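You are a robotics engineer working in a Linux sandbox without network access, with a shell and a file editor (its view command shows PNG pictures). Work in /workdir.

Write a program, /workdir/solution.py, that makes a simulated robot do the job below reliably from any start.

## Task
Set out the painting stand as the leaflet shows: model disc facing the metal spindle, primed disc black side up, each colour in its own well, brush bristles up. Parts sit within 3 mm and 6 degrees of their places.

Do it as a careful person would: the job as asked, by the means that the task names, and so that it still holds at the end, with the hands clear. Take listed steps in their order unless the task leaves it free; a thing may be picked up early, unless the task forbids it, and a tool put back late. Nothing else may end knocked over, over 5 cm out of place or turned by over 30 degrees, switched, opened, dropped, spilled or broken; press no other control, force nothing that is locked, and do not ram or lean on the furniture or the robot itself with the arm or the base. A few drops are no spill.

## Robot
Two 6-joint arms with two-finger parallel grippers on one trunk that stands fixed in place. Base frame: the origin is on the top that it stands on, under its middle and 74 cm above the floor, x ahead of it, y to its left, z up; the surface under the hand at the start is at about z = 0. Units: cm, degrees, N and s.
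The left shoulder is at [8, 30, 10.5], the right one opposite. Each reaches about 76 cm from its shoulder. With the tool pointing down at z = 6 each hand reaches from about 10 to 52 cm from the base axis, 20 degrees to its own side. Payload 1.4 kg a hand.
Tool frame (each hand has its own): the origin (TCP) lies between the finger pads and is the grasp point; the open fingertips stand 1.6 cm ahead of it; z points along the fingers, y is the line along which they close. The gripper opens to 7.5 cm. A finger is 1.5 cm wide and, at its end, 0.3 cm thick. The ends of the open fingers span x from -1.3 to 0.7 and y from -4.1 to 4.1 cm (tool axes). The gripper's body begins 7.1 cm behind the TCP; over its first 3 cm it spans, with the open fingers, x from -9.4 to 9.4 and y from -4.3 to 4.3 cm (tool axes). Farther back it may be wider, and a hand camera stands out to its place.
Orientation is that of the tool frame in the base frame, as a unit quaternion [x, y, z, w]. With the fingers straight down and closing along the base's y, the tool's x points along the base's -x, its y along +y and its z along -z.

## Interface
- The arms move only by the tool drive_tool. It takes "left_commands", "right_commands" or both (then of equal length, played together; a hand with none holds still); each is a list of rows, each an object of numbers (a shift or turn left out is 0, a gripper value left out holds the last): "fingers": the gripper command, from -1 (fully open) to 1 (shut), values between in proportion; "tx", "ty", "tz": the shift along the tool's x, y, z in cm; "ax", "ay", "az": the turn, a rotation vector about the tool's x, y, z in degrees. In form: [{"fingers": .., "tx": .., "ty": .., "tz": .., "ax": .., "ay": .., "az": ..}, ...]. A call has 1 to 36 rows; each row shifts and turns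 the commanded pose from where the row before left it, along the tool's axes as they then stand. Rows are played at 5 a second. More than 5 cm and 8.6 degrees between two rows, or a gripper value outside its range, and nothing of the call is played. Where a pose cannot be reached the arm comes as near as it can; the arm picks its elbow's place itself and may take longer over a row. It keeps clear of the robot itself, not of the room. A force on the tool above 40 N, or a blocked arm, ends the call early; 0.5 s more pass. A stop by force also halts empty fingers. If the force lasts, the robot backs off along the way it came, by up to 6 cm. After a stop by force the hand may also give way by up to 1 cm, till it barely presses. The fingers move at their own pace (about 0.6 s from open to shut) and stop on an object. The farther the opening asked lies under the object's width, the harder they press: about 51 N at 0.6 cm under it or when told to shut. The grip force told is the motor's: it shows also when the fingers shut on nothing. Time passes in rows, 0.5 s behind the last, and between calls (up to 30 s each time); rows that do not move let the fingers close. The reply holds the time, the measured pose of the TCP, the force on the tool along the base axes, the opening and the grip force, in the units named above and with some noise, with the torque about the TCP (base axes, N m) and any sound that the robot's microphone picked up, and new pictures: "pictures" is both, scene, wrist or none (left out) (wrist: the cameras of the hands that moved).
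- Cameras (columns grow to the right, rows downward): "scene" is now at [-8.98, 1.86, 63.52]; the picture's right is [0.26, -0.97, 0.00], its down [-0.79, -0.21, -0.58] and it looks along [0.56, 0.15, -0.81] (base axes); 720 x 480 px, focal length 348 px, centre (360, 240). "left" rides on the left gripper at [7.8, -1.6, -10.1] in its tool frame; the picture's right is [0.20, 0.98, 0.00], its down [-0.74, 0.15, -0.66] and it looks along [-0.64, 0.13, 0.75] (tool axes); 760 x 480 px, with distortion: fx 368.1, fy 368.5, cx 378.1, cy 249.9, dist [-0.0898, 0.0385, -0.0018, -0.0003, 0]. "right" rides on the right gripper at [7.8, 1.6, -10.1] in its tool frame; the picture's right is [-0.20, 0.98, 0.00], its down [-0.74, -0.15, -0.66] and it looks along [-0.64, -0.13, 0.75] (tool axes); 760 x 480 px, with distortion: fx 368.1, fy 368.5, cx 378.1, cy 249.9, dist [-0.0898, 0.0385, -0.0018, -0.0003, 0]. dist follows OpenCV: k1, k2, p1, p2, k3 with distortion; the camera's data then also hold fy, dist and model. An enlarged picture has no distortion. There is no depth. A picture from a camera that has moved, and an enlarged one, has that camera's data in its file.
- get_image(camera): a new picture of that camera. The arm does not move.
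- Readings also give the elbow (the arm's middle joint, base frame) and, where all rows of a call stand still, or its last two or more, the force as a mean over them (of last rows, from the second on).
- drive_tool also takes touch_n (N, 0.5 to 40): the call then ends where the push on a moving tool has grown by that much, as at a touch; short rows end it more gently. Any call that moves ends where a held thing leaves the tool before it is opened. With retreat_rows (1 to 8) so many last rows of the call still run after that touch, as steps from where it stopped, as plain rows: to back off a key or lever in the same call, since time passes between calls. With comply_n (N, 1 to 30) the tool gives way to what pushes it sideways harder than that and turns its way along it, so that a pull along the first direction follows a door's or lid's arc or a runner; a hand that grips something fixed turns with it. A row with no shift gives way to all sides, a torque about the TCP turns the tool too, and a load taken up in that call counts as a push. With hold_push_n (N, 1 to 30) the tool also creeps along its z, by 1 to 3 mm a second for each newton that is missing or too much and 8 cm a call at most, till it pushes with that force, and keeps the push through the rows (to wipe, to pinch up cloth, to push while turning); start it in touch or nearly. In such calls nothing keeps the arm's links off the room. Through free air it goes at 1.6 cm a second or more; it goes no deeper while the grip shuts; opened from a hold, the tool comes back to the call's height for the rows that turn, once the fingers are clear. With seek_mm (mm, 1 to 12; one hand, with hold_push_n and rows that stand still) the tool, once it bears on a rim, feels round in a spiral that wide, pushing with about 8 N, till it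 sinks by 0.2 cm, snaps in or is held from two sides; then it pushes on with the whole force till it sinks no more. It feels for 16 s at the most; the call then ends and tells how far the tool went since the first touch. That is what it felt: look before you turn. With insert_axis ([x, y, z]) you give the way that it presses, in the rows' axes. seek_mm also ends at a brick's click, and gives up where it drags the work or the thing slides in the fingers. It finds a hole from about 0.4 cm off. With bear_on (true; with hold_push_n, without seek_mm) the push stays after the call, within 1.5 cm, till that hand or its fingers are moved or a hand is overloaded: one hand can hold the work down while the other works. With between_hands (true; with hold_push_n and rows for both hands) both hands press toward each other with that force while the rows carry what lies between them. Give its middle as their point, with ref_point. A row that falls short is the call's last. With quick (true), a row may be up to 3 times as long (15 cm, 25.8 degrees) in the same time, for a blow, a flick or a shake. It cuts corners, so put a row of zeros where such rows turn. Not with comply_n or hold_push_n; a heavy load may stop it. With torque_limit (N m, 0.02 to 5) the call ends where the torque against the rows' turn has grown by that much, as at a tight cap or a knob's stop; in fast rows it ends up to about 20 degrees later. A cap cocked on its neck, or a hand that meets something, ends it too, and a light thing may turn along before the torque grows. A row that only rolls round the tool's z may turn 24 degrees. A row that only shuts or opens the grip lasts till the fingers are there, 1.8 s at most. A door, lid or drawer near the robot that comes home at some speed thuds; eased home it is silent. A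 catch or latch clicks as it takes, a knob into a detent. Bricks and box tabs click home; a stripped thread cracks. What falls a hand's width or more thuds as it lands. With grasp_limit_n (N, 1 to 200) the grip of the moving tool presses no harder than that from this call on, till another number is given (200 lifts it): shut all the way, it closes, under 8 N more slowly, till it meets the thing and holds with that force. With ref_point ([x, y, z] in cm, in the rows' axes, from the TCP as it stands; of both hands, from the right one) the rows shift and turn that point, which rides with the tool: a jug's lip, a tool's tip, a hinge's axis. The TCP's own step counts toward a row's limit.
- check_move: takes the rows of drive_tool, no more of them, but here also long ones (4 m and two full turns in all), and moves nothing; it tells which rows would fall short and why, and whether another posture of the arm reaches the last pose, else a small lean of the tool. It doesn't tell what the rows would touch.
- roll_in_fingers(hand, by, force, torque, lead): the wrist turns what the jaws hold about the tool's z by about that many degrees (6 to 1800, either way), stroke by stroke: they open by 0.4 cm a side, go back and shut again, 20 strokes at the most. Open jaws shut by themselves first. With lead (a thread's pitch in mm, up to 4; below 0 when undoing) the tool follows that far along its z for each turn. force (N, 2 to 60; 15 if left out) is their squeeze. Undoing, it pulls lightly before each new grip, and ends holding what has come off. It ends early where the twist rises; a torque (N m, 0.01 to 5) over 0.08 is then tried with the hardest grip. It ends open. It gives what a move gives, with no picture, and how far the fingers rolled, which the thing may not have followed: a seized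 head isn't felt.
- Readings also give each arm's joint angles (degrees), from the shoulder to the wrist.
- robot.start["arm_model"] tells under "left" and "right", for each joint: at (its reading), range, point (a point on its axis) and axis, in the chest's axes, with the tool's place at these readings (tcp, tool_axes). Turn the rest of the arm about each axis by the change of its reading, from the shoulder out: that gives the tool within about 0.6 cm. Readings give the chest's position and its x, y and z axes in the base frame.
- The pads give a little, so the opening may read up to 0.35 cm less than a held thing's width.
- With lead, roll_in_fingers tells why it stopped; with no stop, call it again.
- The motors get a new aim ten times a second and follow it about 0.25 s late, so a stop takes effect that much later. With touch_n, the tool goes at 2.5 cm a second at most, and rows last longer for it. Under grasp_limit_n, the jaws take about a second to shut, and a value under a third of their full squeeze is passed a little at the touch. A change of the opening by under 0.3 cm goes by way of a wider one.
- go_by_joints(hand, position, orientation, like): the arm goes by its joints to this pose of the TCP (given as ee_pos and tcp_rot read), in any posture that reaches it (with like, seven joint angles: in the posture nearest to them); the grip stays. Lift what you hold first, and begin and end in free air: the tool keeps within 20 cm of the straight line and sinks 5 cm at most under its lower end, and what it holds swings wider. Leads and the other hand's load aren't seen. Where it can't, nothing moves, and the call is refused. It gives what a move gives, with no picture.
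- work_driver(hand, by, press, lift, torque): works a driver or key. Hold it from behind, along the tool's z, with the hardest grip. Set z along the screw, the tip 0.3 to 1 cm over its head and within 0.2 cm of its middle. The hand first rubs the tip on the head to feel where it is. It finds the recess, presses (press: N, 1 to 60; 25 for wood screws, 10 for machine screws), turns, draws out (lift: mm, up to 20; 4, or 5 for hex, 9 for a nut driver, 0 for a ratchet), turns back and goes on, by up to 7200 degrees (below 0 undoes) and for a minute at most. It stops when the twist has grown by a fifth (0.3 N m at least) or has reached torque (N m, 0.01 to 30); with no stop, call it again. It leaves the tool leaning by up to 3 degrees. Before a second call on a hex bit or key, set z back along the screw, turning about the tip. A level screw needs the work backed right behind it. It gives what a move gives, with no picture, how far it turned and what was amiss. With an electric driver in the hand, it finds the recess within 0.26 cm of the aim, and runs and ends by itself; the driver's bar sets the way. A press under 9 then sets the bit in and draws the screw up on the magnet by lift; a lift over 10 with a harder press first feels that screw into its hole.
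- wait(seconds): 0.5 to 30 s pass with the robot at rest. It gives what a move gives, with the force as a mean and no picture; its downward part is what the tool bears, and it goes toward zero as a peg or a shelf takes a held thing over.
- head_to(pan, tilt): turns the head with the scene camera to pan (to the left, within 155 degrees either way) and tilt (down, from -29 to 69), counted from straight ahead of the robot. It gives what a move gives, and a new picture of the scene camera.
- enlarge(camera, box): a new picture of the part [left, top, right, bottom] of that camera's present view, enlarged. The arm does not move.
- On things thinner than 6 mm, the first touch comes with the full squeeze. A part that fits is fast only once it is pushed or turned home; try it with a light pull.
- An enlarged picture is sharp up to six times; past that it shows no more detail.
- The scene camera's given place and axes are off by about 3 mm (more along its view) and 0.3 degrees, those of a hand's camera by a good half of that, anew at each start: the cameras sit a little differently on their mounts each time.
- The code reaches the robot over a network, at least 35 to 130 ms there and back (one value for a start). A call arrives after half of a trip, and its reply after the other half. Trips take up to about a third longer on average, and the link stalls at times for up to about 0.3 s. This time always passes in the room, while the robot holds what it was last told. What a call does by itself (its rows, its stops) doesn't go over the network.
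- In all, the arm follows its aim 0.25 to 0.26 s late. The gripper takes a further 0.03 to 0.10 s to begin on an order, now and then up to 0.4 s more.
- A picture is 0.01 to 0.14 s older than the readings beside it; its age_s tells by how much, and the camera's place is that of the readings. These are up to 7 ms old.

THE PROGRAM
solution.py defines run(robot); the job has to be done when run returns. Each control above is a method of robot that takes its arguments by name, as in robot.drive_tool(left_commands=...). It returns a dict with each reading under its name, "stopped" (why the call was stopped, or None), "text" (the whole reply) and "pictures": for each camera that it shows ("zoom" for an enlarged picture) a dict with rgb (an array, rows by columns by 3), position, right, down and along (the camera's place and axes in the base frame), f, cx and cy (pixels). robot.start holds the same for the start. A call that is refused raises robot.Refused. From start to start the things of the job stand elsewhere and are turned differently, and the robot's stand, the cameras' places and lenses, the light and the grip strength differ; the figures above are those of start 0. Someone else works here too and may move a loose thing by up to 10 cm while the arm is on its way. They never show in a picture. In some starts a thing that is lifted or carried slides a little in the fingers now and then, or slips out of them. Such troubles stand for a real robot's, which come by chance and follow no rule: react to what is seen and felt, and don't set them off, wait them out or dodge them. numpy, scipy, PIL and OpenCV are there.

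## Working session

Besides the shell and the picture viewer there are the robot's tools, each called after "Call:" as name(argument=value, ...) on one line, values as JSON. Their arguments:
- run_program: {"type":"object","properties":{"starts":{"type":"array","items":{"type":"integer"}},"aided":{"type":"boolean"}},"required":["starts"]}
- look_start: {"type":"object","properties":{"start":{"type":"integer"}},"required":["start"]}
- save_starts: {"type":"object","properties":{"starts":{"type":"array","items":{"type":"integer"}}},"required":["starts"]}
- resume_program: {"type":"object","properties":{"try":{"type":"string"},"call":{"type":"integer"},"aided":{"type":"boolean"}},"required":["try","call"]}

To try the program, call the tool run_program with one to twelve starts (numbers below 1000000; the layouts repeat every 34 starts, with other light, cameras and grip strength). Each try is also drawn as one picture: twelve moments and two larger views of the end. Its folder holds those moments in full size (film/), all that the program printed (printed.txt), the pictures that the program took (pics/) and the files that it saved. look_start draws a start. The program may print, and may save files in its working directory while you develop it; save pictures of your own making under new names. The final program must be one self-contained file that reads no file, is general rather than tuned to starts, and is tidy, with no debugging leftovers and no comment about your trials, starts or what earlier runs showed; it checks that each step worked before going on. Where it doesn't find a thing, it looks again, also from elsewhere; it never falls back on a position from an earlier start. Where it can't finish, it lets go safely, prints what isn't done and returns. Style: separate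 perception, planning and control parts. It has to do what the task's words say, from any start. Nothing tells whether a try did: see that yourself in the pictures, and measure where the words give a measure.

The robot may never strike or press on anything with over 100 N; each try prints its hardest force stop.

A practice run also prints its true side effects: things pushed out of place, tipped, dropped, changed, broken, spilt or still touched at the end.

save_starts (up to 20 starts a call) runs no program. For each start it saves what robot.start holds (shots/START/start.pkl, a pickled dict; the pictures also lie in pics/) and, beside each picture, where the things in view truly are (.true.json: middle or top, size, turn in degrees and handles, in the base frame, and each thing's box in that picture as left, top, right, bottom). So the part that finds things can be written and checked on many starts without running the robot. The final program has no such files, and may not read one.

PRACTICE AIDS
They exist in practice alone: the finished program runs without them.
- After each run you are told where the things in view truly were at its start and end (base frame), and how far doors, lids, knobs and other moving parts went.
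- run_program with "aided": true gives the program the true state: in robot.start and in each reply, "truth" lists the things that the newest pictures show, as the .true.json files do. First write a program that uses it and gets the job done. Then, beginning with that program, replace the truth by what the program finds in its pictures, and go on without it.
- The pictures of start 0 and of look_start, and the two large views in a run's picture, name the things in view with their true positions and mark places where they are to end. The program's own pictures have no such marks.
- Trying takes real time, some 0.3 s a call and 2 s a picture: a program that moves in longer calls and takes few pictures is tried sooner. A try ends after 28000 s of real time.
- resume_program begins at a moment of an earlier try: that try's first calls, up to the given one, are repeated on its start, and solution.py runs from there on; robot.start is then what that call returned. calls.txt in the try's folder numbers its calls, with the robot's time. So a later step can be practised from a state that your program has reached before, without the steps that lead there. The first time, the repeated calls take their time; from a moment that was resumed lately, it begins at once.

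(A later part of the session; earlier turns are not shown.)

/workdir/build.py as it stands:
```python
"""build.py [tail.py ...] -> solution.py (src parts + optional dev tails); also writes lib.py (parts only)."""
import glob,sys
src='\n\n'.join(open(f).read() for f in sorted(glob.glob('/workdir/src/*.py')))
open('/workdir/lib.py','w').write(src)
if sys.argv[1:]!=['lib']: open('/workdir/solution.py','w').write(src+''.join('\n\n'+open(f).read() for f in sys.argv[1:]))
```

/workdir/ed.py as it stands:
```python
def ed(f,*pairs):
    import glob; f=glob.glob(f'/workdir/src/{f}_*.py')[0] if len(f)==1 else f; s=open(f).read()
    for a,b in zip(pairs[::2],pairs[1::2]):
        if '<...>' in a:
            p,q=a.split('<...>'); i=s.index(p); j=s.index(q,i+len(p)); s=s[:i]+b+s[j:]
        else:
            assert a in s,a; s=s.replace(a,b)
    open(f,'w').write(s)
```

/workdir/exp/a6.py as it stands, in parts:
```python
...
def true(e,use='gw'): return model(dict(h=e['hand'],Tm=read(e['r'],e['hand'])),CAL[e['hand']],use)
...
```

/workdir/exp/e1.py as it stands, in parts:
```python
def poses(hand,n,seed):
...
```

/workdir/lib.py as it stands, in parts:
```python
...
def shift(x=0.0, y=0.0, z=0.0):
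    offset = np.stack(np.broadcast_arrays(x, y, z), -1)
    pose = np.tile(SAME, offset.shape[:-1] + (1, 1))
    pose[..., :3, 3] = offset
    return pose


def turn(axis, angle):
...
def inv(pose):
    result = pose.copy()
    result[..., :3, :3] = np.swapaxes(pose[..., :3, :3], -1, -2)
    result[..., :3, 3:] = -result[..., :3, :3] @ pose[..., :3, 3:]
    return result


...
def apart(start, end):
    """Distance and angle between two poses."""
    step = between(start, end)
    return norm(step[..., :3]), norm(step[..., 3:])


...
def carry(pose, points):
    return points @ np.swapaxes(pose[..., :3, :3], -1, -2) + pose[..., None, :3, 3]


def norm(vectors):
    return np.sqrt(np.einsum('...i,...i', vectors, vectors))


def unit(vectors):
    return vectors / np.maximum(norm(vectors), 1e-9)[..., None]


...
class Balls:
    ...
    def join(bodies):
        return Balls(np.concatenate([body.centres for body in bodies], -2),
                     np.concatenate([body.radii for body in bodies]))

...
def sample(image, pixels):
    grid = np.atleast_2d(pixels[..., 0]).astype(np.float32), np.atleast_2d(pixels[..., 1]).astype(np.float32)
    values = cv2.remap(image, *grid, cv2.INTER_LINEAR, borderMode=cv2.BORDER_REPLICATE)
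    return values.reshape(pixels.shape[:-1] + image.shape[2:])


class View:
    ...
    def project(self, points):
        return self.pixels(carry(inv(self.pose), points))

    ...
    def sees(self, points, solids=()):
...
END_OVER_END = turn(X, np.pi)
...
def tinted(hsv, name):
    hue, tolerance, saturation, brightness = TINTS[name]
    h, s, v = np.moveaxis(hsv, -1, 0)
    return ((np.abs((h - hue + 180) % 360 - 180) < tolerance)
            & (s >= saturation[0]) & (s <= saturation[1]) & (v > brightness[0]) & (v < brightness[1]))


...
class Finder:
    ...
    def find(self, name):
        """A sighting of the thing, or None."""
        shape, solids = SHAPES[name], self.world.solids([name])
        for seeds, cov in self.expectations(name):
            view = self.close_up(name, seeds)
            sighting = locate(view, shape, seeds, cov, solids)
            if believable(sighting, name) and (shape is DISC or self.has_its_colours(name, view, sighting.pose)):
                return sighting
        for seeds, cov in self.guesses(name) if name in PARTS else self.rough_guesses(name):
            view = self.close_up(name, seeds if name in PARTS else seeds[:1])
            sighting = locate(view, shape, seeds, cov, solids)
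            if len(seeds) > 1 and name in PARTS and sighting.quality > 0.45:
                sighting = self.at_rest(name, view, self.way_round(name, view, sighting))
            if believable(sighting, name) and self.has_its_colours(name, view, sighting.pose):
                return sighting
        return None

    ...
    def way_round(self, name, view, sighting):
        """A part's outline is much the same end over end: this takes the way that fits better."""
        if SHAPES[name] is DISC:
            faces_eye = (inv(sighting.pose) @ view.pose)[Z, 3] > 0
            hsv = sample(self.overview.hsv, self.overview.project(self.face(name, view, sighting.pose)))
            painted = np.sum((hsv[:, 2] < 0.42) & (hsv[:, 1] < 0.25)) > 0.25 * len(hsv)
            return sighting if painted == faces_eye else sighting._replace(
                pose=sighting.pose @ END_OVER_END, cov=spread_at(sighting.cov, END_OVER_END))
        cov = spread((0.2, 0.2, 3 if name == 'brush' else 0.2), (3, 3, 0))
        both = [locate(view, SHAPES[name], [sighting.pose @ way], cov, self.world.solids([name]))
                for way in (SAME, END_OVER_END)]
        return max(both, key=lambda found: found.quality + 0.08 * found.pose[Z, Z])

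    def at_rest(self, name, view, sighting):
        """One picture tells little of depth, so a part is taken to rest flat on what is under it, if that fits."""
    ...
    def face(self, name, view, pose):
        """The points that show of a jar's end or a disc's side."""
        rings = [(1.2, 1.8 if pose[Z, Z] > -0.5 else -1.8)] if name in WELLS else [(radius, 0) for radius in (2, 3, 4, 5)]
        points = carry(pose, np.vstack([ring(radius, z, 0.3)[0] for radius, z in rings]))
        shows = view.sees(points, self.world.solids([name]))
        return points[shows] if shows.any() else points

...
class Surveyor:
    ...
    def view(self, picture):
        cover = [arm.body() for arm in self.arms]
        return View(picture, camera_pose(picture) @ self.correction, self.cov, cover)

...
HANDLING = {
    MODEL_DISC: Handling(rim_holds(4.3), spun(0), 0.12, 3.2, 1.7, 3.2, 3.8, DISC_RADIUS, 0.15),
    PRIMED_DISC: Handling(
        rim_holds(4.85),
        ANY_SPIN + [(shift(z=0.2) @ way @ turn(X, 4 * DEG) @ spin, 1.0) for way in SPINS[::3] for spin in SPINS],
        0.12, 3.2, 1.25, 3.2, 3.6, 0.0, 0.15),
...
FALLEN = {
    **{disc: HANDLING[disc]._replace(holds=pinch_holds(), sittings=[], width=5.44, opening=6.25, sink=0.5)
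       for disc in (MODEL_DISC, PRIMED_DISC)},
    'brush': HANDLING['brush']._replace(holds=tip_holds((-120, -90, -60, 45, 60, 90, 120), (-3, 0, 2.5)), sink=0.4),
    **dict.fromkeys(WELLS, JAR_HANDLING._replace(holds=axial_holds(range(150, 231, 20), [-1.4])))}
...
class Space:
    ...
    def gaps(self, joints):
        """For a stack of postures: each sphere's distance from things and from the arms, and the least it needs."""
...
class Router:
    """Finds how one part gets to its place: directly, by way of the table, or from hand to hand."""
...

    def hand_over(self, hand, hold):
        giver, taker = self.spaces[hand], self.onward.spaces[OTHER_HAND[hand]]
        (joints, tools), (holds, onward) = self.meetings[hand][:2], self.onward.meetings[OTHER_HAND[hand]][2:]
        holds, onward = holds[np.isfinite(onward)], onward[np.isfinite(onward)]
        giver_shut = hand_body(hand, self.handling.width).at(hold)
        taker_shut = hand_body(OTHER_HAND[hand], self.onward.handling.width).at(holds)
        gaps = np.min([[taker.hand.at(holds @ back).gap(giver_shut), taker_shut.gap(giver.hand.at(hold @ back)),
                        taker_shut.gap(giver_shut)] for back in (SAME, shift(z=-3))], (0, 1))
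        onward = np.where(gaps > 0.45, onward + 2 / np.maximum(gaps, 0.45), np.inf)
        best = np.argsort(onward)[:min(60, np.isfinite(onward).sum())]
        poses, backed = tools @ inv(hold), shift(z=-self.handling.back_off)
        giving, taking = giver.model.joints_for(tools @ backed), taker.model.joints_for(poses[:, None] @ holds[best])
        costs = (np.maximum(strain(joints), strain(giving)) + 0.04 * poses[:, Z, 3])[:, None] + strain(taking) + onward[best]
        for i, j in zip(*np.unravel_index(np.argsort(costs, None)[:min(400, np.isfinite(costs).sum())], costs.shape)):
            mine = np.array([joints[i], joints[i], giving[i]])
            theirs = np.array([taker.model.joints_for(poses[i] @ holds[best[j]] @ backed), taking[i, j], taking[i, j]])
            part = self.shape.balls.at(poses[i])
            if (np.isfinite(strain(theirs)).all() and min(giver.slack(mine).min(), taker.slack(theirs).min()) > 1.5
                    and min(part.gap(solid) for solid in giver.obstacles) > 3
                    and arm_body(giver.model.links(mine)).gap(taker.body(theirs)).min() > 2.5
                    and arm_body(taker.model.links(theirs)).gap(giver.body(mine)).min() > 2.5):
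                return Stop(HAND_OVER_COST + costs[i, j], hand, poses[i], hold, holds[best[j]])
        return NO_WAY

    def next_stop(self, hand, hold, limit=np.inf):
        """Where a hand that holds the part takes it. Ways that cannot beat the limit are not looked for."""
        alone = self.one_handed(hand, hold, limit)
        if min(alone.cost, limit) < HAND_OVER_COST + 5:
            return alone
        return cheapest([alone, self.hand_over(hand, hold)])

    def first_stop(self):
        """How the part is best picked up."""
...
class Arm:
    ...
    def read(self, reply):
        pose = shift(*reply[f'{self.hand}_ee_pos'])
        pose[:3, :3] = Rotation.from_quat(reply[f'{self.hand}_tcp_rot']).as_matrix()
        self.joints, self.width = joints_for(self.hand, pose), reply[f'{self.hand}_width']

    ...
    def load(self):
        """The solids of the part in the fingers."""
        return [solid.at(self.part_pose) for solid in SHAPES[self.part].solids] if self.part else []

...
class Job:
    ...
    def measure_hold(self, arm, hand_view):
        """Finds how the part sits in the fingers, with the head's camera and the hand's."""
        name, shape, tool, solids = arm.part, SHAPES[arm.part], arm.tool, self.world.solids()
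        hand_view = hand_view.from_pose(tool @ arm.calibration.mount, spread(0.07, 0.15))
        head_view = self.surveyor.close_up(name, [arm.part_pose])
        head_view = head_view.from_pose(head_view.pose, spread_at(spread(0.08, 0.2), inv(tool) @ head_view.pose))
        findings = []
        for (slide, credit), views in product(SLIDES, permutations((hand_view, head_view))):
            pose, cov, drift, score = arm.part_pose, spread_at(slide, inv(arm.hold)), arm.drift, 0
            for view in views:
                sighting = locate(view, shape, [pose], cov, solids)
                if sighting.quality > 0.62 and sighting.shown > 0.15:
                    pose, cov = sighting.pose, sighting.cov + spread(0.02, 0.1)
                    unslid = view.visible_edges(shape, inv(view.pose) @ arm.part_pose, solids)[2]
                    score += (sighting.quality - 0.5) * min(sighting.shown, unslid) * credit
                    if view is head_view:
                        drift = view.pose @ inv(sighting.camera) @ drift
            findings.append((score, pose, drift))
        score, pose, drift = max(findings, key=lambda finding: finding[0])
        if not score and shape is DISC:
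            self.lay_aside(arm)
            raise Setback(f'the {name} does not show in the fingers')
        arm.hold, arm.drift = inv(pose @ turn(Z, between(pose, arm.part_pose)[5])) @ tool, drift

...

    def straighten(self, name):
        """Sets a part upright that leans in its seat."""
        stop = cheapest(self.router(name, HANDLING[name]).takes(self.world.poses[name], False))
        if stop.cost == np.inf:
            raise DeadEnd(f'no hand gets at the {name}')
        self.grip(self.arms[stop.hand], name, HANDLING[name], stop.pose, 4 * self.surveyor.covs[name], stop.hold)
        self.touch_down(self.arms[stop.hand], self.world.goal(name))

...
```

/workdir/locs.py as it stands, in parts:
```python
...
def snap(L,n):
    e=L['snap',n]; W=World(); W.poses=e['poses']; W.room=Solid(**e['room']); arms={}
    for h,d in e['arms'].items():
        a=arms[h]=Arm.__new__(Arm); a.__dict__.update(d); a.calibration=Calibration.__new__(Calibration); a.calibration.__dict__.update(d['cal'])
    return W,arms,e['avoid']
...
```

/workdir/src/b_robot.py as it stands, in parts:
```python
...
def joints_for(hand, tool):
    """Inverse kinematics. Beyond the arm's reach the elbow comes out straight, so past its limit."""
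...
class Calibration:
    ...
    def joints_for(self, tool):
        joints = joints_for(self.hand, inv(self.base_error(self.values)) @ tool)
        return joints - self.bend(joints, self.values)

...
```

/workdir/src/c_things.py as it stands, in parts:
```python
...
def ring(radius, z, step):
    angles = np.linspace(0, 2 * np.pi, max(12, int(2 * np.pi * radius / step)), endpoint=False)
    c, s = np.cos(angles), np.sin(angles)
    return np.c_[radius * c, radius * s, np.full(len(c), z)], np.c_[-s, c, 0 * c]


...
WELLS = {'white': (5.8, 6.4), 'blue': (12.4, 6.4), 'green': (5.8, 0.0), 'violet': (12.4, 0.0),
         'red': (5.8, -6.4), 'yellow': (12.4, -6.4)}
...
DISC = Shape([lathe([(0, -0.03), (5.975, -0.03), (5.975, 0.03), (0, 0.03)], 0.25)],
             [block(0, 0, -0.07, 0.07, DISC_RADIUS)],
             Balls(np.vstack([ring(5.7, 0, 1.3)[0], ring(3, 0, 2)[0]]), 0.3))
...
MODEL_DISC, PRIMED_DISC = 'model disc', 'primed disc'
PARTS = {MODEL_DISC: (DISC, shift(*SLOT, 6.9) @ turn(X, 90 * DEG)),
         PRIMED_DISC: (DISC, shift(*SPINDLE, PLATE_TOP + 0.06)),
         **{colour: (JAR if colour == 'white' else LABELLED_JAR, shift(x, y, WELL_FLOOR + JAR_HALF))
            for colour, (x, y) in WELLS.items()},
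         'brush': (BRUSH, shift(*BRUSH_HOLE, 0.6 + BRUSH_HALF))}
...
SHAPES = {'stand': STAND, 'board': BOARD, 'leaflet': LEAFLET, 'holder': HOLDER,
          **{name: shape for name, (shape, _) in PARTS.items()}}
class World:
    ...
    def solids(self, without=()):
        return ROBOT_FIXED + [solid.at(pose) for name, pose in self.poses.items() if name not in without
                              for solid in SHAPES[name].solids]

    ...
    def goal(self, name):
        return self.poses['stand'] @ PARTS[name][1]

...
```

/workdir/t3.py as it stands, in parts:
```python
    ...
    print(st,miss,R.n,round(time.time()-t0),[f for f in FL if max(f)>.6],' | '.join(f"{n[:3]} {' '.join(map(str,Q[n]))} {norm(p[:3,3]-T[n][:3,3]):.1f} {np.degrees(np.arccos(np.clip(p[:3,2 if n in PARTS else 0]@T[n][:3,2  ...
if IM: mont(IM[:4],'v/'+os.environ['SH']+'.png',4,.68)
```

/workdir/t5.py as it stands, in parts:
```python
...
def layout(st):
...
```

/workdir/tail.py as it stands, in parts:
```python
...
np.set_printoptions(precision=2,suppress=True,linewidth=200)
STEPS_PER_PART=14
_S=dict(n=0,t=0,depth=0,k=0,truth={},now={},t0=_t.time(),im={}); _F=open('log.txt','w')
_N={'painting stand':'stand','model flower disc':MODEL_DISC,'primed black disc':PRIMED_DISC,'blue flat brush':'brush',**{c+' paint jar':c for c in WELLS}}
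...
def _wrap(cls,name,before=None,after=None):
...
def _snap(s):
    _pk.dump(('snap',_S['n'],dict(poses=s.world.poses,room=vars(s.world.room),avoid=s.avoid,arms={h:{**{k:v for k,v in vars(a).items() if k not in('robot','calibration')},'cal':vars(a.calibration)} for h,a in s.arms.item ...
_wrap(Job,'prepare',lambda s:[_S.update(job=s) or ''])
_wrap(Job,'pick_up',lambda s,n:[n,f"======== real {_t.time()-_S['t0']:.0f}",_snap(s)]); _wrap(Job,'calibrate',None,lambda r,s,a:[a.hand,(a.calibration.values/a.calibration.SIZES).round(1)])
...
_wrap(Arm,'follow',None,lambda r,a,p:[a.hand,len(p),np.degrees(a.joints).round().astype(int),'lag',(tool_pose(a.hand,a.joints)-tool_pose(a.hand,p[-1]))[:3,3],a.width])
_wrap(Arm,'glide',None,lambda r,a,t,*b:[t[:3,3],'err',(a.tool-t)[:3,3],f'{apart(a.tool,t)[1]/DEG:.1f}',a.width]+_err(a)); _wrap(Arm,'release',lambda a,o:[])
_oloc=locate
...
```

```bash
cd /workdir && export OMP_NUM_THREADS=1 && sed -i "s/if IM: mont(IM\[:4\]/if IM: mont(IM[-8:]/; s/,4,.68)/,4,.45)/" t3.py && (SH=white python3 t3.py 54 >/dev/null; cp v/white.png v/w54.png; SH=white python3 t3.py 47 > /dev/null); python3 - <<'E'
import cv2,numpy as np,json
a,b=cv2.imread('/workdir/v/w54.png'),cv2.imread('/workdir/v/white.png'); cv2.imwrite('/workdir/v/m.png',np.vstack([a,b]))
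for st in (20,13):
    print([(t['name'][:12],t['centre'],t['yaw'],t['tilt']) for t in json.load(open(f'/workdir/shots/{st}/pics/000_scene.true.json'))['things'] if 'white' in t['name'] or 'board' in t['name']])
E
```

```text
[('white paint ', [15.9, -64.6, 2.3], -38.0, 0), ('paint jar bo', [22.6, -46.5, 1.8], -90.0, 0)]
[('white paint ', [38.8, 6.9, 2.0], 0.0, 90), ('paint jar bo', [32.5, -5.8, 1.8], -90.0, 0)]
```

View /workdir/v/m.png

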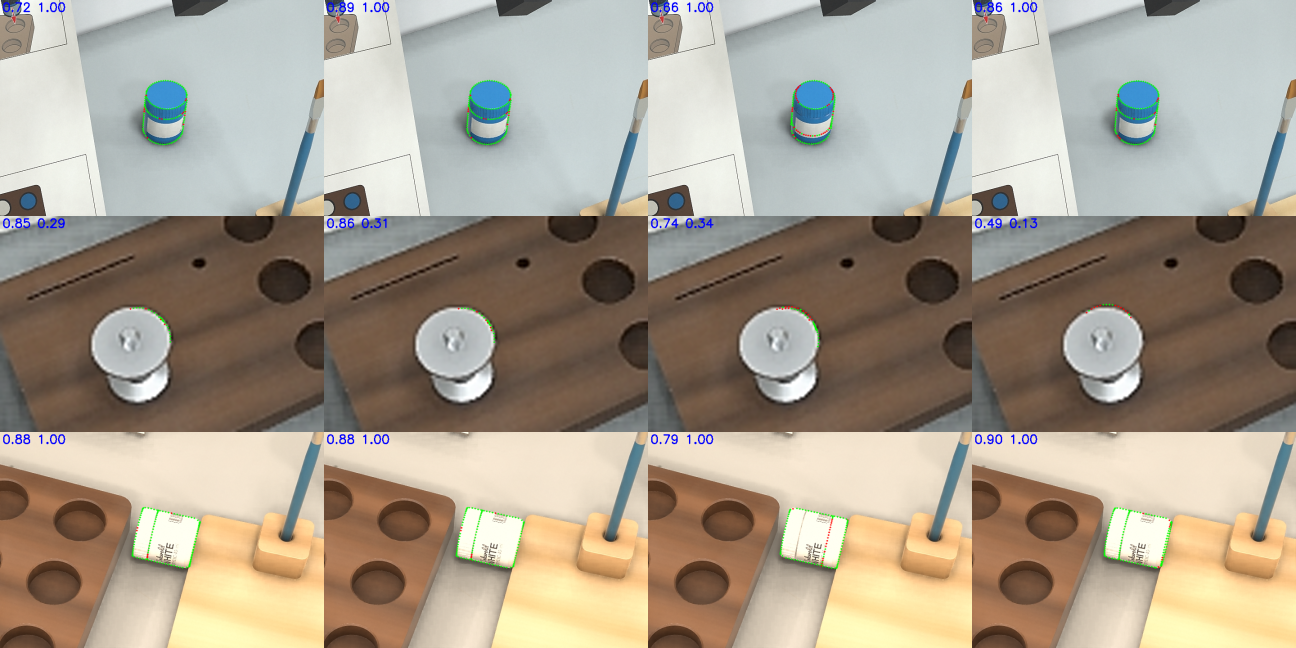

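```bash
cd /workdir && python3 - <<'E'
from ed import ed
ed('e','''    def face(self, name, view, pose):<...>class Surveyor''','''    def face(self, name, view, image, pose):
        """The colours in one of a view's images of what shows of a jar's upper end or a disc's side."""
        rings = [(1.2, 1.8 if pose[Z, Z] > -0.5 else -1.8)] if name in WELLS else [(radius, 0) for radius in (2, 3, 4, 5)]
        points = carry(pose, np.vstack([ring(radius, z, 0.3)[0] for radius, z in rings]))
        return sample(image, view.project(points))[view.sees(points, self.world.solids([name]))]

    def has_its_colours(self, name, view, pose):
        if name in WELLS:
            hsv = self.face(name, self.overview, self.overview.hsv, pose)
            return np.sum(hsv[:, 1] < 0.2 if name == 'white' else tinted(hsv, name)) > max(4, 0.4 * len(hsv))
        if SHAPES[name] is DISC and unit((inv(pose) @ view.pose)[:3, 3])[Z] > 0.1:
            lab = self.face(name, view, view.lab, pose)
            return len(lab) > 20 and (np.mean(norm(lab - np.median(lab, 0)) > 20) > 0.08) == (name == MODEL_DISC)
        return True


''','''            hsv = sample(self.overview.hsv, self.overview.project(self.face(name, view, sighting.pose)))
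''','''            hsv = self.face(name, self.overview, self.overview.hsv, sighting.pose)
''','''            if len(seeds) > 1 and name in PARTS and sighting.quality > 0.45:
                sighting = self.at_rest(name, view, self.way_round(name, view, sighting))
''','''            if len(seeds) > 1 and name in PARTS:
                if min(sighting.quality, sighting.shown) < 0.45:
                    continue
                sighting = self.at_rest(name, view, self.way_round(name, view, sighting))
''')
ed('tail.py',"STEPS_PER_PART=14\n","_print=print\ndef print(*a,**k):\n    if k or not str(a[0]).startswith('Setback'): _print(*a,**k)\n",
"dict(poses=s.world.poses,","dict(poses=s.world.poses,missed=s.world.missed,",
"if k not in('robot','calibration')},","if k not in('robot','calibration','handling')},'fallen':a.part and a.handling is FALLEN[a.part],",
"_wrap(Arm,'release',lambda a,o:[])","_wrap(Arm,'release',lambda a:[]); _wrap(Job,'look_by_hand',lambda s,n,p:[n,p])",
"_wrap(Job,'prepare',","_wrap(Job,'step_toward_place'); _wrap(Job,'travel'); _wrap(Job,'prepare',")
ed('locs.py',"W.poses=e['poses'];","W.poses=e['poses']; W.missed=e.get('missed',{});","a.__dict__.update(d);","a.__dict__.update({'balked':[],'handling':d['part'] and (FALLEN if d.get('fallen') else HANDLING)[d['part']],**d});")
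E
python3 build.py tail.py && export OMP_NUM_THREADS=1 && cat > a15.py <<'E'
from locs import *
for st,name in ((54,'yellow'),(55,'green'),(50,PRIMED_DISC)):
    L=load(st); n=int([l for l in open(glob.glob(f'runs/012_start{st}/log.txt')[0]) if f'pick_up {name}' in l][0].split()[0])
    W,arms,av=snap(L,n); R=Router(W,arms,name,HANDLING[name],av); s=R.first_stop(); print(st,name,s.cost,s.hand)
    if s.hand:
        q=arms[s.hand].calibration.joints_for(s.pose@s.hold); t,a,nd=R.spaces[s.hand].gaps(q[None]); print(np.degrees(q).round(),t.min(),a.min())
from t5 import layout,arms
for st in (0,3,24):
  for name,pose in ((PRIMED_DISC,shift(14,-3,.06)),(PRIMED_DISC,shift(14,-3,.06)@END_OVER_END),(MODEL_DISC,shift(48,32,.06)),(MODEL_DISC,shift(48,32,.06)@END_OVER_END),('brush',shift(12,-3,.43)@turn(X,np.pi/2)),('brush',shift(45,32,.43)@turn(Z,1.)@turn(X,np.pi/2)),('red',shift(14,-3,2.3)@END_OVER_END)):
    W=layout(st); W.poses[name]=pose; t0=time.time(); out=[]
    for h in (HANDLING[name],FALLEN[name]):
        R=Router(W,arms,name,h,[]); a=R.first_stop(); s=f'{a.cost:.0f}'
        if a.hand: b=R.next_stop(a.hand,a.hold); s+=a.hand[0]+('h' if b.partner is not None else 't' if apart(b.pose,W.goal(name))[0]>1 else '')
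        out.append(s)
    print(st,name,out,round(time.time()-t0))
E
(python3 t3.py 54 | cut -c1-200) & python3 a15.py; wait
```

```text
54 ['white', 'green', 'red'] 25 17 [] sta 0.97 0.2 0 | boa 0.74 0.3 0 | lea 0.73 0.2 0 | hol 0.99 0.2 180 | mod 1.0 0.3 0 | pri 1.0 1.0 0.3 0 | blu 0.86 0.3 0 | vio 0.87 0.3 0 | yel 0.85 0.3 0 | bru 0
54 yellow 25.547236347366283 right
[126. -18. 141.  52.   8. -97.] 1.5198644022113492 7.078219167935863
55 green 4.6751379312213235 right
[-13. -10. 141.  65.  -5.  17.] 1.3772809221231972 1.5155413561559459
50 primed disc 6.17525579546286 left
[-24. -10. 132.  66. -27.  70.] 3.577886484255585 8.0518383601024
0 primed disc ['inf', '11lh'] 4
0 primed disc ['inf', '12lh'] 4
0 model disc ['inf', '12lh'] 7
0 model disc ['inf', '11lh'] 8
0 brush ['inf', '11rh'] 24
0 brush ['inf', 'inf'] 0
0 red ['inf', '13rh'] 8
3 primed disc ['inf', 'inf'] 0
3 primed disc ['inf', 'inf'] 0
3 model disc ['inf', '10lh'] 5
3 model disc ['inf', '12lh'] 5
3 brush ['inf', 'inf'] 0
3 brush ['inf', '12lh'] 14
3 red ['inf', 'inf'] 0
24 primed disc ['inf', '13lh'] 3
24 primed disc ['inf', '13lh'] 3
24 model disc ['inf', '11lh'] 5
24 model disc ['inf', '11lh'] 5
24 brush ['inf', '12rh'] 14
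24 brush ['inf', '12lh'] 14
24 red ['inf', '12rh'] 8
```

Call:
run_program(starts=[69,71,73,74,75,81,82,84,88,89,92,100], aided=true)

```text
start 69: the simulator could not run this start; take another

start 71: the program did not end by itself; ended at 407 s after 231 calls; force stops 0; side effects: ps red is still touched; picture: runs/013_start71/film.png
truly, at the start (base frame, cm): painting stand middle [27.5, -1.7, 4.9], turned -179.0 degrees; model flower disc middle [34.8, 21.1, 7.0], turned -98.0 degrees; primed black disc middle [27.9, 22.1, 7.0], turned -98.0 degrees; white paint jar middle [44.9, -38.4, 2.7], turned 5.0 degrees; blue paint jar middle [58.7, -31.8, 2.3], turned 38.0 degrees; green paint jar middle [42.2, -45.0, 3.2], turned 53.0 degrees; violet paint jar middle [15.3, -45.8, 2.3], turned 171.0 degrees; red paint jar middle [35.4, -21.8, 2.0], turned 176.0 degrees; yellow paint jar middle [35.9, -45.9, 3.2], turned -99.0 degrees; blue flat brush middle [40.6, -32.3, 9.8], turned -90.0 degrees; twin disc holder middle [31.1, 21.6, 1.6], turned -98.0 degrees; paint jar board middle [32.6, -36.5, 1.8], turned -90.0 degrees; brush box middle [27.0, -82.3, 1.0], turned 1.0 degrees; painting stand leaflet middle [61.6, 0.1, 13.3], turned -86.0 degrees; red tub middle [24.6, -89.7, 1.8], turned -87.0 degrees
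truly, at the end (base frame, cm): painting stand middle [33.8, -4.1, 4.9], turned -180.0 degrees; model flower disc middle [42.2, -11.4, 6.9], turned -180.0 degrees; primed black disc middle [41.6, -1.3, 8.6], turned 76.0 degrees; white paint jar middle [28.1, -10.5, 3.7], turned 38.0 degrees; blue paint jar middle [21.5, -10.6, 3.7], turned 83.0 degrees; green paint jar middle [28.1, -4.2, 3.7], turned 98.0 degrees; violet paint jar middle [21.4, -4.2, 3.7], turned -8.0 degrees; red paint jar middle [35.3, -21.7, 7.4], turned 176.0 degrees; yellow paint jar middle [35.9, -45.9, 3.2], turned -99.0 degrees; blue flat brush middle [40.6, -32.3, 9.8], turned -90.0 degrees; paint jar board middle [32.6, -36.5, 1.8], turned -90.0 degrees; painting stand leaflet middle [61.6, 0.1, 13.3], turned -86.0 degrees; twin disc holder middle [31.1, 21.6, 1.6], turned -98.0 degrees

start 73: the program ran to its end; ended at 653 s after 342 calls; force stops 0; side effects: none; picture: runs/013_start73/film.png
truly, at the start (base frame, cm): painting stand middle [32.8, 16.2, 4.9], turned -94.0 degrees; model flower disc middle [34.5, 43.3, 7.0], turned -96.0 degrees; white paint jar middle [54.2, -17.5, 2.3], turned 127.0 degrees; blue paint jar middle [29.7, -15.8, 3.2], turned -104.0 degrees; green paint jar middle [15.2, -10.0, 2.3], turned 151.0 degrees; violet paint jar middle [36.3, -28.9, 2.0], turned 172.0 degrees; red paint jar middle [37.2, -5.6, 3.2], turned -15.0 degrees; yellow paint jar middle [28.6, -30.7, 2.3], turned 167.0 degrees; blue flat brush middle [40.1, -10.4, 9.9], turned -91.0 degrees; twin disc holder middle [30.7, 43.7, 1.6], turned -96.0 degrees; paint jar board middle [32.2, -13.8, 1.8], turned -91.0 degrees; painting stand leaflet middle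 [61.3, 9.9, 13.3], turned -89.0 degrees; brush box middle [27.0, -62.3, 1.0], turned 1.0 degrees
truly, at the end (base frame, cm): painting stand middle [27.1, 18.9, 4.9], turned -92.0 degrees; model flower disc middle [34.7, 27.0, 6.9], turned -92.0 degrees; primed black disc middle [24.5, 26.9, 8.6], turned -17.0 degrees; white paint jar middle [33.3, 13.0, 3.7], turned 143.0 degrees; blue paint jar middle [33.1, 6.4, 3.7], turned -76.0 degrees; green paint jar middle [26.8, 13.2, 3.7], turned -135.0 degrees; violet paint jar middle [26.7, 6.6, 3.7], turned -33.0 degrees; red paint jar middle [20.4, 13.4, 3.7], turned 148.0 degrees; yellow paint jar middle [20.2, 6.8, 3.7], turned -78.0 degrees; blue flat brush middle [31.6, 18.4, 9.4], turned -92.0 degrees; twin disc holder middle [30.7, 43.7, 1.6], turned -96.0 degrees; painting stand leaflet middle [61.3, 9.9, 13.3], turned -89.0 degrees
The stand is set out.

start 74: the program ran to its end; ended at 641 s after 354 calls; force stops 0; side effects: none; picture: runs/013_start74/film.png
truly, at the start (base frame, cm): painting stand middle [28.2, 28.2, 4.9], turned -178.0 degrees; model flower disc middle [34.3, 48.8, 7.0], turned -86.0 degrees; primed black disc middle [27.4, 48.3, 7.0], turned -86.0 degrees; white paint jar middle [56.9, -7.8, 2.3], turned -93.0 degrees; blue paint jar middle [43.1, -27.8, 2.3], turned 105.0 degrees; green paint jar middle [13.0, -4.4, 2.3], turned -119.0 degrees; violet paint jar middle [20.3, -16.1, 2.7], turned -13.0 degrees; red paint jar middle [35.1, 2.0, 3.2], turned 8.0 degrees; yellow paint jar middle [28.9, 2.5, 3.2], turned 67.0 degrees; blue flat brush middle [40.4, -2.9, 9.9], turned -90.0 degrees; painting stand leaflet middle [61.5, 29.1, 13.3],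 turned -86.0 degrees; twin disc holder middle [30.6, 48.5, 1.6], turned -86.0 degrees; paint jar board middle [32.6, -6.5, 1.8], turned -90.0 degrees; brush box middle [27.0, -52.3, 1.0], turned 1.0 degrees; red tub middle [24.6, -59.7, 1.8], turned -87.0 degrees
truly, at the end (base frame, cm): painting stand middle [28.3, 28.2, 4.9], turned -178.0 degrees; model flower disc middle [36.8, 21.1, 6.9], turned -178.0 degrees; primed black disc middle [35.9, 31.3, 8.6], turned 86.0 degrees; white paint jar middle [22.7, 21.6, 3.7], turned -61.0 degrees; blue paint jar middle [16.1, 21.3, 3.7], turned 153.0 degrees; green paint jar middle [22.4, 28.1, 3.7], turned 154.0 degrees; violet paint jar middle [15.9, 27.8, 3.7], turned 128.0 degrees; red paint jar middle [22.3, 34.4, 3.7], turned 70.0 degrees; yellow paint jar middle [15.6, 34.1, 3.7], turned -51.0 degrees; blue flat brush middle [28.0, 23.7, 9.4], turned 2.0 degrees; painting stand leaflet middle [61.5, 29.1, 13.3], turned -86.0 degrees
The stand is set out.

start 75: the program ran to its end; ended at 747 s after 410 calls; force stops 0; side effects: none; picture: runs/013_start75/film.png
truly, at the start (base frame, cm): painting stand middle [32.3, 14.0, 4.9], turned -90.0 degrees; model flower disc middle [34.3, 39.4, 7.0], turned -93.0 degrees; primed black disc middle [27.3, 39.8, 7.0], turned -93.0 degrees; white paint jar middle [17.5, -9.7, 2.3], turned 46.0 degrees; blue paint jar middle [42.1, -6.9, 3.2], turned -128.0 degrees; green paint jar middle [12.6, 5.9, 2.3], turned 143.0 degrees; violet paint jar middle [14.0, -21.0, 2.3], turned 34.0 degrees; red paint jar middle [40.4, -31.5, 2.0], turned 3.0 degrees; yellow paint jar middle [32.2, -14.6, 3.2], turned -116.0 degrees; blue flat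 brush middle [40.4, -12.9, 9.9], turned -90.0 degrees; twin disc holder middle [30.6, 39.6, 1.6], turned -93.0 degrees; paint jar board middle [32.6, -16.5, 1.8], turned -90.0 degrees; painting stand leaflet middle [59.8, 15.0, 13.3], turned -95.0 degrees
truly, at the end (base frame, cm): painting stand middle [32.3, 14.0, 4.9], turned -90.0 degrees; model flower disc middle [39.7, 22.3, 6.9], turned -90.0 degrees; primed black disc middle [29.5, 21.8, 8.6], turned -46.0 degrees; white paint jar middle [38.7, 8.3, 3.7], turned 91.0 degrees; blue paint jar middle [38.6, 1.6, 3.7], turned -128.0 degrees; green paint jar middle [32.3, 8.3, 3.7], turned 53.0 degrees; violet paint jar middle [32.2, 1.6, 3.7], turned 3.0 degrees; red paint jar middle [25.9, 8.2, 3.7], turned -166.0 degrees; yellow paint jar middle [25.8, 1.6, 3.7], turned 109.0 degrees; blue flat brush middle [36.8, 13.6, 9.4], turned -94.0 degrees; twin disc holder middle [30.6, 39.6, 1.6], turned -93.0 degrees; painting stand leaflet middle [59.8, 15.0, 13.3], turned -95.0 degrees; paint jar board middle [32.6, -16.5, 1.8], turned -90.0 degrees
The stand is set out.

start 81: the program ran to its end; ended at 810 s after 477 calls; force stops 0; side effects: none; picture: runs/013_start81/film.png
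truly, at the start (base frame, cm): painting stand middle [32.5, 26.7, 4.9], turned -93.0 degrees; model flower disc middle [35.5, 52.8, 7.0], turned -92.0 degrees; primed black disc middle [28.5, 53.1, 7.0], turned -92.0 degrees; white paint jar middle [38.8, 6.9, 2.0], turned 0.0 degrees; blue paint jar middle [50.0, -7.2, 2.3], turned 155.0 degrees; green paint jar middle [23.2, 0.8, 3.2], turned -71.0 degrees; violet paint jar middle [10.7, 8.5, 2.3], turned -98.0 degrees; red paint jar middle [4.5, -10.3, 2.3], turned 89.0 degrees; yellow paint jar middle [39.6, -21.2, 2.0], turned -3.0 degrees; blue flat brush middle [40.3, -2.3, 9.9], turned -90.0 degrees; painting stand leaflet middle [61.8, 31.6, 13.3], turned -94.0 degrees; twin disc holder middle [31.7, 53.0, 1.6], turned -92.0 degrees; paint jar board middle [32.5, -5.8, 1.8], turned -90.0 degrees; brush box middle [27.0, -52.3, 1.0], turned 1.0 degrees
truly, at the end (base frame, cm): painting stand middle [32.5, 26.7, 4.9], turned -94.0 degrees; model flower disc middle [40.3, 34.5, 6.9], turned -94.0 degrees; primed black disc middle [30.2, 34.7, 8.6], turned 102.0 degrees; white paint jar middle [38.5, 20.6, 3.7], turned -11.0 degrees; blue paint jar middle [38.0, 13.9, 3.7], turned -149.0 degrees; green paint jar middle [32.1, 21.0, 3.7], turned -29.0 degrees; violet paint jar middle [31.7, 14.4, 3.7], turned -101.0 degrees; red paint jar middle [25.8, 21.4, 3.7], turned 86.0 degrees; yellow paint jar middle [25.3, 14.8, 3.7], turned 126.0 degrees; blue flat brush middle [36.9, 26.0, 9.4], turned -93.0 degrees; painting stand leaflet middle [61.8, 31.6, 13.3], turned -94.0 degrees
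The stand is set out.

start 82: the program ran to its end; ended at 653 s after 346 calls; force stops 0; side effects: none; picture: runs/013_start82/film.png
truly, at the start (base frame, cm): painting stand middle [26.7, -5.1, 4.9], turned -116.0 degrees; model flower disc middle [34.2, 23.3, 7.0], turned -93.0 degrees; primed black disc middle [27.2, 23.7, 7.0], turned -93.0 degrees; white paint jar middle [54.6, -36.0, 2.3], turned -12.0 degrees; blue paint jar middle [43.5, -55.6, 2.3], turned -50.0 degrees; green paint jar middle [31.4, -52.0, 2.3], turned -109.0 degrees; violet paint jar middle [16.9, -47.6, 2.3], turned -99.0 degrees; red paint jar middle [20.2, -31.0, 2.7], turned 51.0 degrees; yellow paint jar middle [25.9, -41.0, 3.2], turned -105.0 degrees; blue flat brush middle [40.8, -32.3, 9.8], turned -91.0 degrees; twin disc holder middle [30.5, 23.5, 1.6], turned -93.0 degrees; paint jar board middle [32.6, -36.5, 1.8], turned -90.0 degrees; painting stand leaflet middle [57.7, 5.0, 13.3], turned -81.0 degrees; brush box middle [27.0, -82.3, 1.0], turned 1.0 degrees; red tub middle [24.6, -89.7, 1.8], turned -87.0 degrees
truly, at the end (base frame, cm): painting stand middle [26.7, -5.1, 4.9], turned -116.0 degrees; model flower disc middle [37.1, -0.6, 6.9], turned -116.0 degrees; primed black disc middle [27.6, 3.2, 8.6], turned 4.0 degrees; white paint jar middle [30.0, -13.2, 3.7], turned 29.0 degrees; blue paint jar middle [27.1, -19.0, 3.7], turned 29.0 degrees; green paint jar middle [24.2, -10.3, 3.7], turned 0.0 degrees; violet paint jar middle [21.3, -16.2, 3.7], turned -80.0 degrees; red paint jar middle [18.3, -7.5, 3.7], turned -93.0 degrees; yellow paint jar middle [15.5, -13.5, 3.7], turned 19.0 degrees; blue flat brush middle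 [30.6, -7.4, 9.4], turned -119.0 degrees; twin disc holder middle [30.5, 23.5, 1.6], turned -93.0 degrees; paint jar board middle [32.6, -36.5, 1.8], turned -90.0 degrees
The stand is set out.

start 84: the simulator could not run this start; take another

start 88: the simulator could not run this start; take another

start 89: the program ran to its end; ended at 655 s after 371 calls; force stops 0; side effects: none; picture: runs/013_start89/film.png
truly, at the start (base frame, cm): painting stand middle [32.3, -16.0, 4.9], turned -90.0 degrees; model flower disc middle [34.3, 10.2, 7.0], turned -85.0 degrees; primed black disc middle [27.4, 9.6, 7.0], turned -85.0 degrees; white paint jar middle [34.8, -37.0, 3.2], turned -55.0 degrees; blue paint jar middle [10.4, -60.4, 2.3], turned 103.0 degrees; green paint jar middle [15.7, -29.1, 2.3], turned -31.0 degrees; violet paint jar middle [31.3, -62.9, 2.3], turned -158.0 degrees; red paint jar middle [16.4, -13.4, 2.3], turned 169.0 degrees; yellow paint jar middle [40.7, -54.0, 3.2], turned -41.0 degrees; blue flat brush middle [40.4, -42.9, 9.9], turned -90.0 degrees; paint jar board middle [32.6, -46.5, 1.8], turned -90.0 degrees; twin disc holder middle [30.6, 9.9, 1.6], turned -85.0 degrees; painting stand leaflet middle [59.5, -6.2, 13.3], turned -86.0 degrees
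truly, at the end (base frame, cm): painting stand middle [37.9, -15.9, 4.9], turned -97.0 degrees; model flower disc middle [46.2, -8.6, 6.9], turned -97.0 degrees; primed black disc middle [36.1, -7.8, 8.6], turned 67.0 degrees; white paint jar middle [43.6, -22.4, 3.7], turned 148.0 degrees; blue paint jar middle [42.6, -29.0, 3.7], turned 81.0 degrees; green paint jar middle [37.2, -21.6, 3.7], turned -113.0 degrees; violet paint jar middle [36.3, -28.2, 3.7], turned -45.0 degrees; red paint jar middle [30.8, -20.9, 3.7], turned 89.0 degrees; yellow paint jar middle [29.9, -27.4, 3.7], turned -48.0 degrees; blue flat brush middle [42.3, -16.9, 9.4], turned -89.0 degrees; paint jar board middle [32.6, -46.5, 1.8], turned -90.0 degrees; painting stand leaflet middle [60.3, -6.3, 13.3], turned -87.0 degrees; twin disc holder middle [30.6, 9.9, 1.6], turned -85.0 degrees
The stand is set out.

start 92: the program ran to its end; ended at 718 s after 372 calls; force stops 0; side effects: none; picture: runs/013_start92/film.png
truly, at the start (base frame, cm): painting stand middle [24.8, 15.6, 4.9], turned 89.0 degrees; model flower disc middle [34.1, 43.8, 7.0], turned -84.0 degrees; primed black disc middle [27.2, 43.1, 7.0], turned -84.0 degrees; white paint jar middle [48.8, -11.3, 2.3], turned 65.0 degrees; blue paint jar middle [46.8, -29.9, 2.3], turned -33.0 degrees; green paint jar middle [26.9, -15.2, 3.2], turned -120.0 degrees; violet paint jar middle [41.4, -5.6, 3.2], turned 179.0 degrees; red paint jar middle [17.1, -30.3, 2.3], turned 134.0 degrees; yellow paint jar middle [27.2, -32.1, 2.3], turned -155.0 degrees; blue flat brush middle [39.1, -11.5, 9.9], turned -90.0 degrees; twin disc holder middle [30.4, 43.4, 1.6], turned -84.0 degrees; paint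 jar board middle [31.2, -15.0, 1.8], turned -90.0 degrees; painting stand leaflet middle [60.1, 23.9, 13.3], turned -84.0 degrees; brush box middle [27.0, -62.3, 1.0], turned 1.0 degrees; red tub middle [24.6, -69.7, 1.8], turned -87.0 degrees
truly, at the end (base frame, cm): painting stand middle [24.8, 15.6, 4.9], turned 89.0 degrees; model flower disc middle [17.3, 7.5, 6.9], turned 89.0 degrees; primed black disc middle [27.5, 7.8, 8.6], turned 43.0 degrees; white paint jar middle [18.5, 21.4, 3.7], turned 64.0 degrees; blue paint jar middle [18.6, 28.2, 3.7], turned 87.0 degrees; green paint jar middle [25.0, 21.3, 3.7], turned -76.0 degrees; violet paint jar middle [25.0, 28.0, 3.7], turned 177.0 degrees; red paint jar middle [31.4, 21.2, 3.7], turned -123.0 degrees; yellow paint jar middle [31.4, 27.9, 3.7], turned -56.0 degrees; blue flat brush middle [20.4, 16.1, 9.4], turned -92.0 degrees; painting stand leaflet middle [60.1, 23.9, 13.3], turned -84.0 degrees; twin disc holder middle [30.4, 43.4, 1.6], turned -84.0 degrees; paint jar board middle [31.2, -15.0, 1.8], turned -90.0 degrees
The stand is set out.

start 100: the program did not end by itself; ended at 290 s after 147 calls; force stops 0; side effects: ps blue is still touched; picture: runs/013_start100/film.png
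truly, at the start (base frame, cm): painting stand middle [27.3, -12.1, 4.9], turned 179.0 degrees; model flower disc middle [34.2, 13.1, 7.0], turned -93.0 degrees; primed black disc middle [27.2, 13.4, 7.0], turned -93.0 degrees; white paint jar middle [32.9, -49.8, 3.2], turned -120.0 degrees; blue paint jar middle [41.3, -61.9, 2.0], turned -5.0 degrees; green paint jar middle [22.8, -36.3, 3.2], turned -29.0 degrees; violet paint jar middle [40.8, -36.1, 3.2], turned 159.0 degrees; red paint jar middle [31.0, -56.7, 3.2], turned -7.0 degrees; yellow paint jar middle [14.8, -53.7, 2.3], turned 93.0 degrees; blue flat brush middle [40.4, -42.9, 9.9], turned -90.0 degrees; twin disc holder middle [30.4, 13.3, 1.6], turned -93.0 degrees; paint jar board middle [32.6, -46.5, 1.8], turned -90.0 degrees; brush box middle [27.0, -92.3, 1.0], turned 1.0 degrees; red tub middle [24.6, -99.7, 1.8], turned -87.0 degrees
truly, at the end (base frame, cm): painting stand middle [27.3, -12.1, 4.9], turned 179.0 degrees; model flower disc middle [35.5, -19.7, 6.9], turned 178.0 degrees; primed black disc middle [35.1, -9.4, 8.6], turned 59.0 degrees; white paint jar middle [21.4, -18.4, 3.7], turned -24.0 degrees; blue paint jar middle [41.3, -62.0, 7.4], turned -5.0 degrees; green paint jar middle [22.8, -36.3, 3.2], turned -29.0 degrees; violet paint jar middle [40.8, -36.1, 3.2], turned 159.0 degrees; red paint jar middle [31.0, -56.7, 3.2], turned -7.0 degrees; yellow paint jar middle [14.8, -53.7, 2.3], turned 93.0 degrees; blue flat brush middle [40.4, -42.9, 9.9], turned -90.0 degrees; paint jar board middle [32.6, -46.5, 1.8], turned -90.0 degrees; brush box middle [27.0, -92.3, 1.0], turned 1.0 degrees; red tub middle [24.6, -99.7, 1.8], turned -87.0 degrees; twin disc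 holder middle [30.4, 13.3, 1.6], turned -93.0 degrees
```

```bash
cd /workdir; ls runs | grep 013; cat runs/013_start71/printed.txt | tail -5; tail -3 runs/013_start71/log.txt | cut -c1-200; tail -3 runs/013_start100/log.txt | cut -c1-200; free -m; cat > ev.py <<'E'
"""ev.py RUN [STARTS]: events of each try"""
import sys,glob,re
for d in sorted(glob.glob(f'/workdir/runs/{sys.argv[1]}_start*'),key=lambda d:int(re.findall(r'start(\d+)',d)[0])):
    st=d.split('start')[-1]
    if sys.argv[2:] and st not in sys.argv[2:]: continue
    try: L=open(d+'/log.txt').read().split('\n')
    except OSError: continue
    out=[]; cur=''
    for l in L:
        w=l.split()
        if len(w)<3: continue
        t=' '.join(w[2:])
        if w[2] in('pick_up','straighten'): out.append(('' if w[2][0]=='p' else 'STR-')+w[3][:3])
        elif w[2]=='SETBACK': out.append(f"[{w[0]} "+re.sub(r'the | on its way down| of the fingers','',t[8:])[:50]+']')
        elif w[2]=='truth' and re.match('truth (stand|twin|paint)',t): out.append(f'<{w[0]} {t[6:]}>')
        elif w[2] in('hand_over','lay_aside','look_by_hand'): out.append(w[2][:4].upper())
        elif w[2]=='REPLY' and 'reach' in t: out.append(f'(oor{w[0]})')
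        elif w[2] in('FINAL','END','CRASH'): out.append('\n    '+t[-400:])
    print(st,' '.join(out))
E
python3 ev.py 013
```

```text
013_start100
013_start69
013_start71
013_start73
013_start74
013_start75
013_start81
013_start82
013_start84
013_start88
013_start89
013_start92
231  407   glide -> [35.25 -23.04 7.81] err [-0.05 0.05 -0.1] 0.2 3.88 TRUE-est [-0.07 0.06 0.04] tilt 89/90
231  407  carry_on
231  407   lay_aside
147  290   glide -> [41.51 -60.73 7.93] err [0.13 0.1 -0.03] 0.4 3.9 TRUE-est [-0.11 -0.05 -0.23] tilt 90/90
147  290  carry_on
147  290   lay_aside
               total        used        free      shared  buff/cache   available
Mem:            3984         380        3389          13         441        3604
Swap:              0           0           0
69 mod pri HAND [110 primed disc met something] [116 primed disc met something] [122 primed disc met something] whi [156 white met something] blu gre vio red yel
71 <20 stand [33.8, -4.1, 4.9] -180.0 0> mod pri whi blu gre vio red LAY_
73 <25 stand [27.1, 18.9, 4.9] -92.0 0> mod pri HAND [113 primed disc met something] [119 primed disc met something] [127 primed disc met something] whi blu gre vio red yel bru STR-mod 
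    FINAL mod 0.10/90 pri 0.14/0 whi 0.12/0 blu 0.13/0 gre 0.14/0 vio 0.10/0 red 0.13/0 yel 0.10/0 bru 0.08/0 spin 0.0 
    END real 1545 cpu 123
74 mod pri whi [120 white met something] [127 white met something] [133 white met something] [141 white met something] [150 white met something] blu gre vio red yel bru STR-mod 
    FINAL mod 0.15/90 pri 0.11/0 whi 0.04/0 blu 0.08/0 gre 0.15/0 vio 0.05/0 red 0.04/0 yel 0.11/0 bru 0.08/0 spin 180.0 
    END real 1522 cpu 116
75 mod pri HAND whi blu gre vio red [243 red met something] [249 red met something] yel bru STR-bru STR-bru STR-bru STR-bru STR-bru 
    FINAL mod 0.10/90 pri 0.05/0 whi 0.10/0 blu 0.10/0 gre 0.10/0 vio 0.10/0 red 0.03/0 yel 0.10/0 bru 0.05/0 spin -4.0 
    END real 1715 cpu 124
81 mod pri HAND [104 primed disc met something] [113 primed disc met something] [120 primed disc met something] [129 primed disc met something] [138 primed disc met something] [147 primed disc met something] [156 primed disc met something] [165 primed disc met something] [174 primed disc met something] [183 primed disc met something] [192 primed disc met something] [198 primed disc met something] [207 primed disc met something] [216 primed disc met something] [224 primed disc met something] whi HAND [273 white met something] [279 white met something] [287 white met something] blu [307 blue is not where it was] blu gre vio red yel [431 yellow met something] bru 
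    FINAL mod 0.18/90 pri 0.08/0 whi 0.14/0 blu 0.04/0 gre 0.09/0 vio 0.10/0 red 0.10/0 yel 0.06/0 bru 0.08/0 spin 1.0 
    END real 1949 cpu 165
82 mod pri whi blu gre vio red yel bru STR-bru STR-bru STR-bru STR-mod 
    FINAL mod 0.21/91 pri 0.08/0 whi 0.13/0 blu 0.10/0 gre 0.05/0 vio 0.06/0 red 0.11/0 yel 0.07/0 bru 0.07/0 spin -3.0 
    END real 1530 cpu 109
84 mod pri whi blu [139 fingers missed blue] blu gre vio [214 violet met something] red yel yel yel
88 mod pri [146 primed disc met something] [152 primed disc met something] [158 primed disc met something] whi blu gre vio red yel
89 <31 stand [37.9, -15.9, 4.9] -97.0 0> <31 painting stand leaflet [60.3, -6.3, 13.3] -87.0 0> mod [86 model disc met something] pri whi blu gre vio red yel bru STR-bru STR-mod 
    FINAL mod 0.15/90 pri 0.06/0 whi 0.07/0 blu 0.14/0 gre 0.06/0 vio 0.09/0 red 0.06/0 yel 0.14/0 bru 0.08/0 spin 8.0 
    END real 1561 cpu 129
92 mod pri whi blu blu gre vio red red yel [275 yellow slipped out] yel yel bru STR-bru 
    FINAL mod 0.18/90 pri 0.08/0 whi 0.11/0 blu 0.10/0 gre 0.14/0 vio 0.03/0 red 0.14/0 yel 0.04/0 bru 0.11/0 spin -181.0 
    END real 1668 cpu 136
100 mod pri whi [110 white is not where it was] whi blu LAY_
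```

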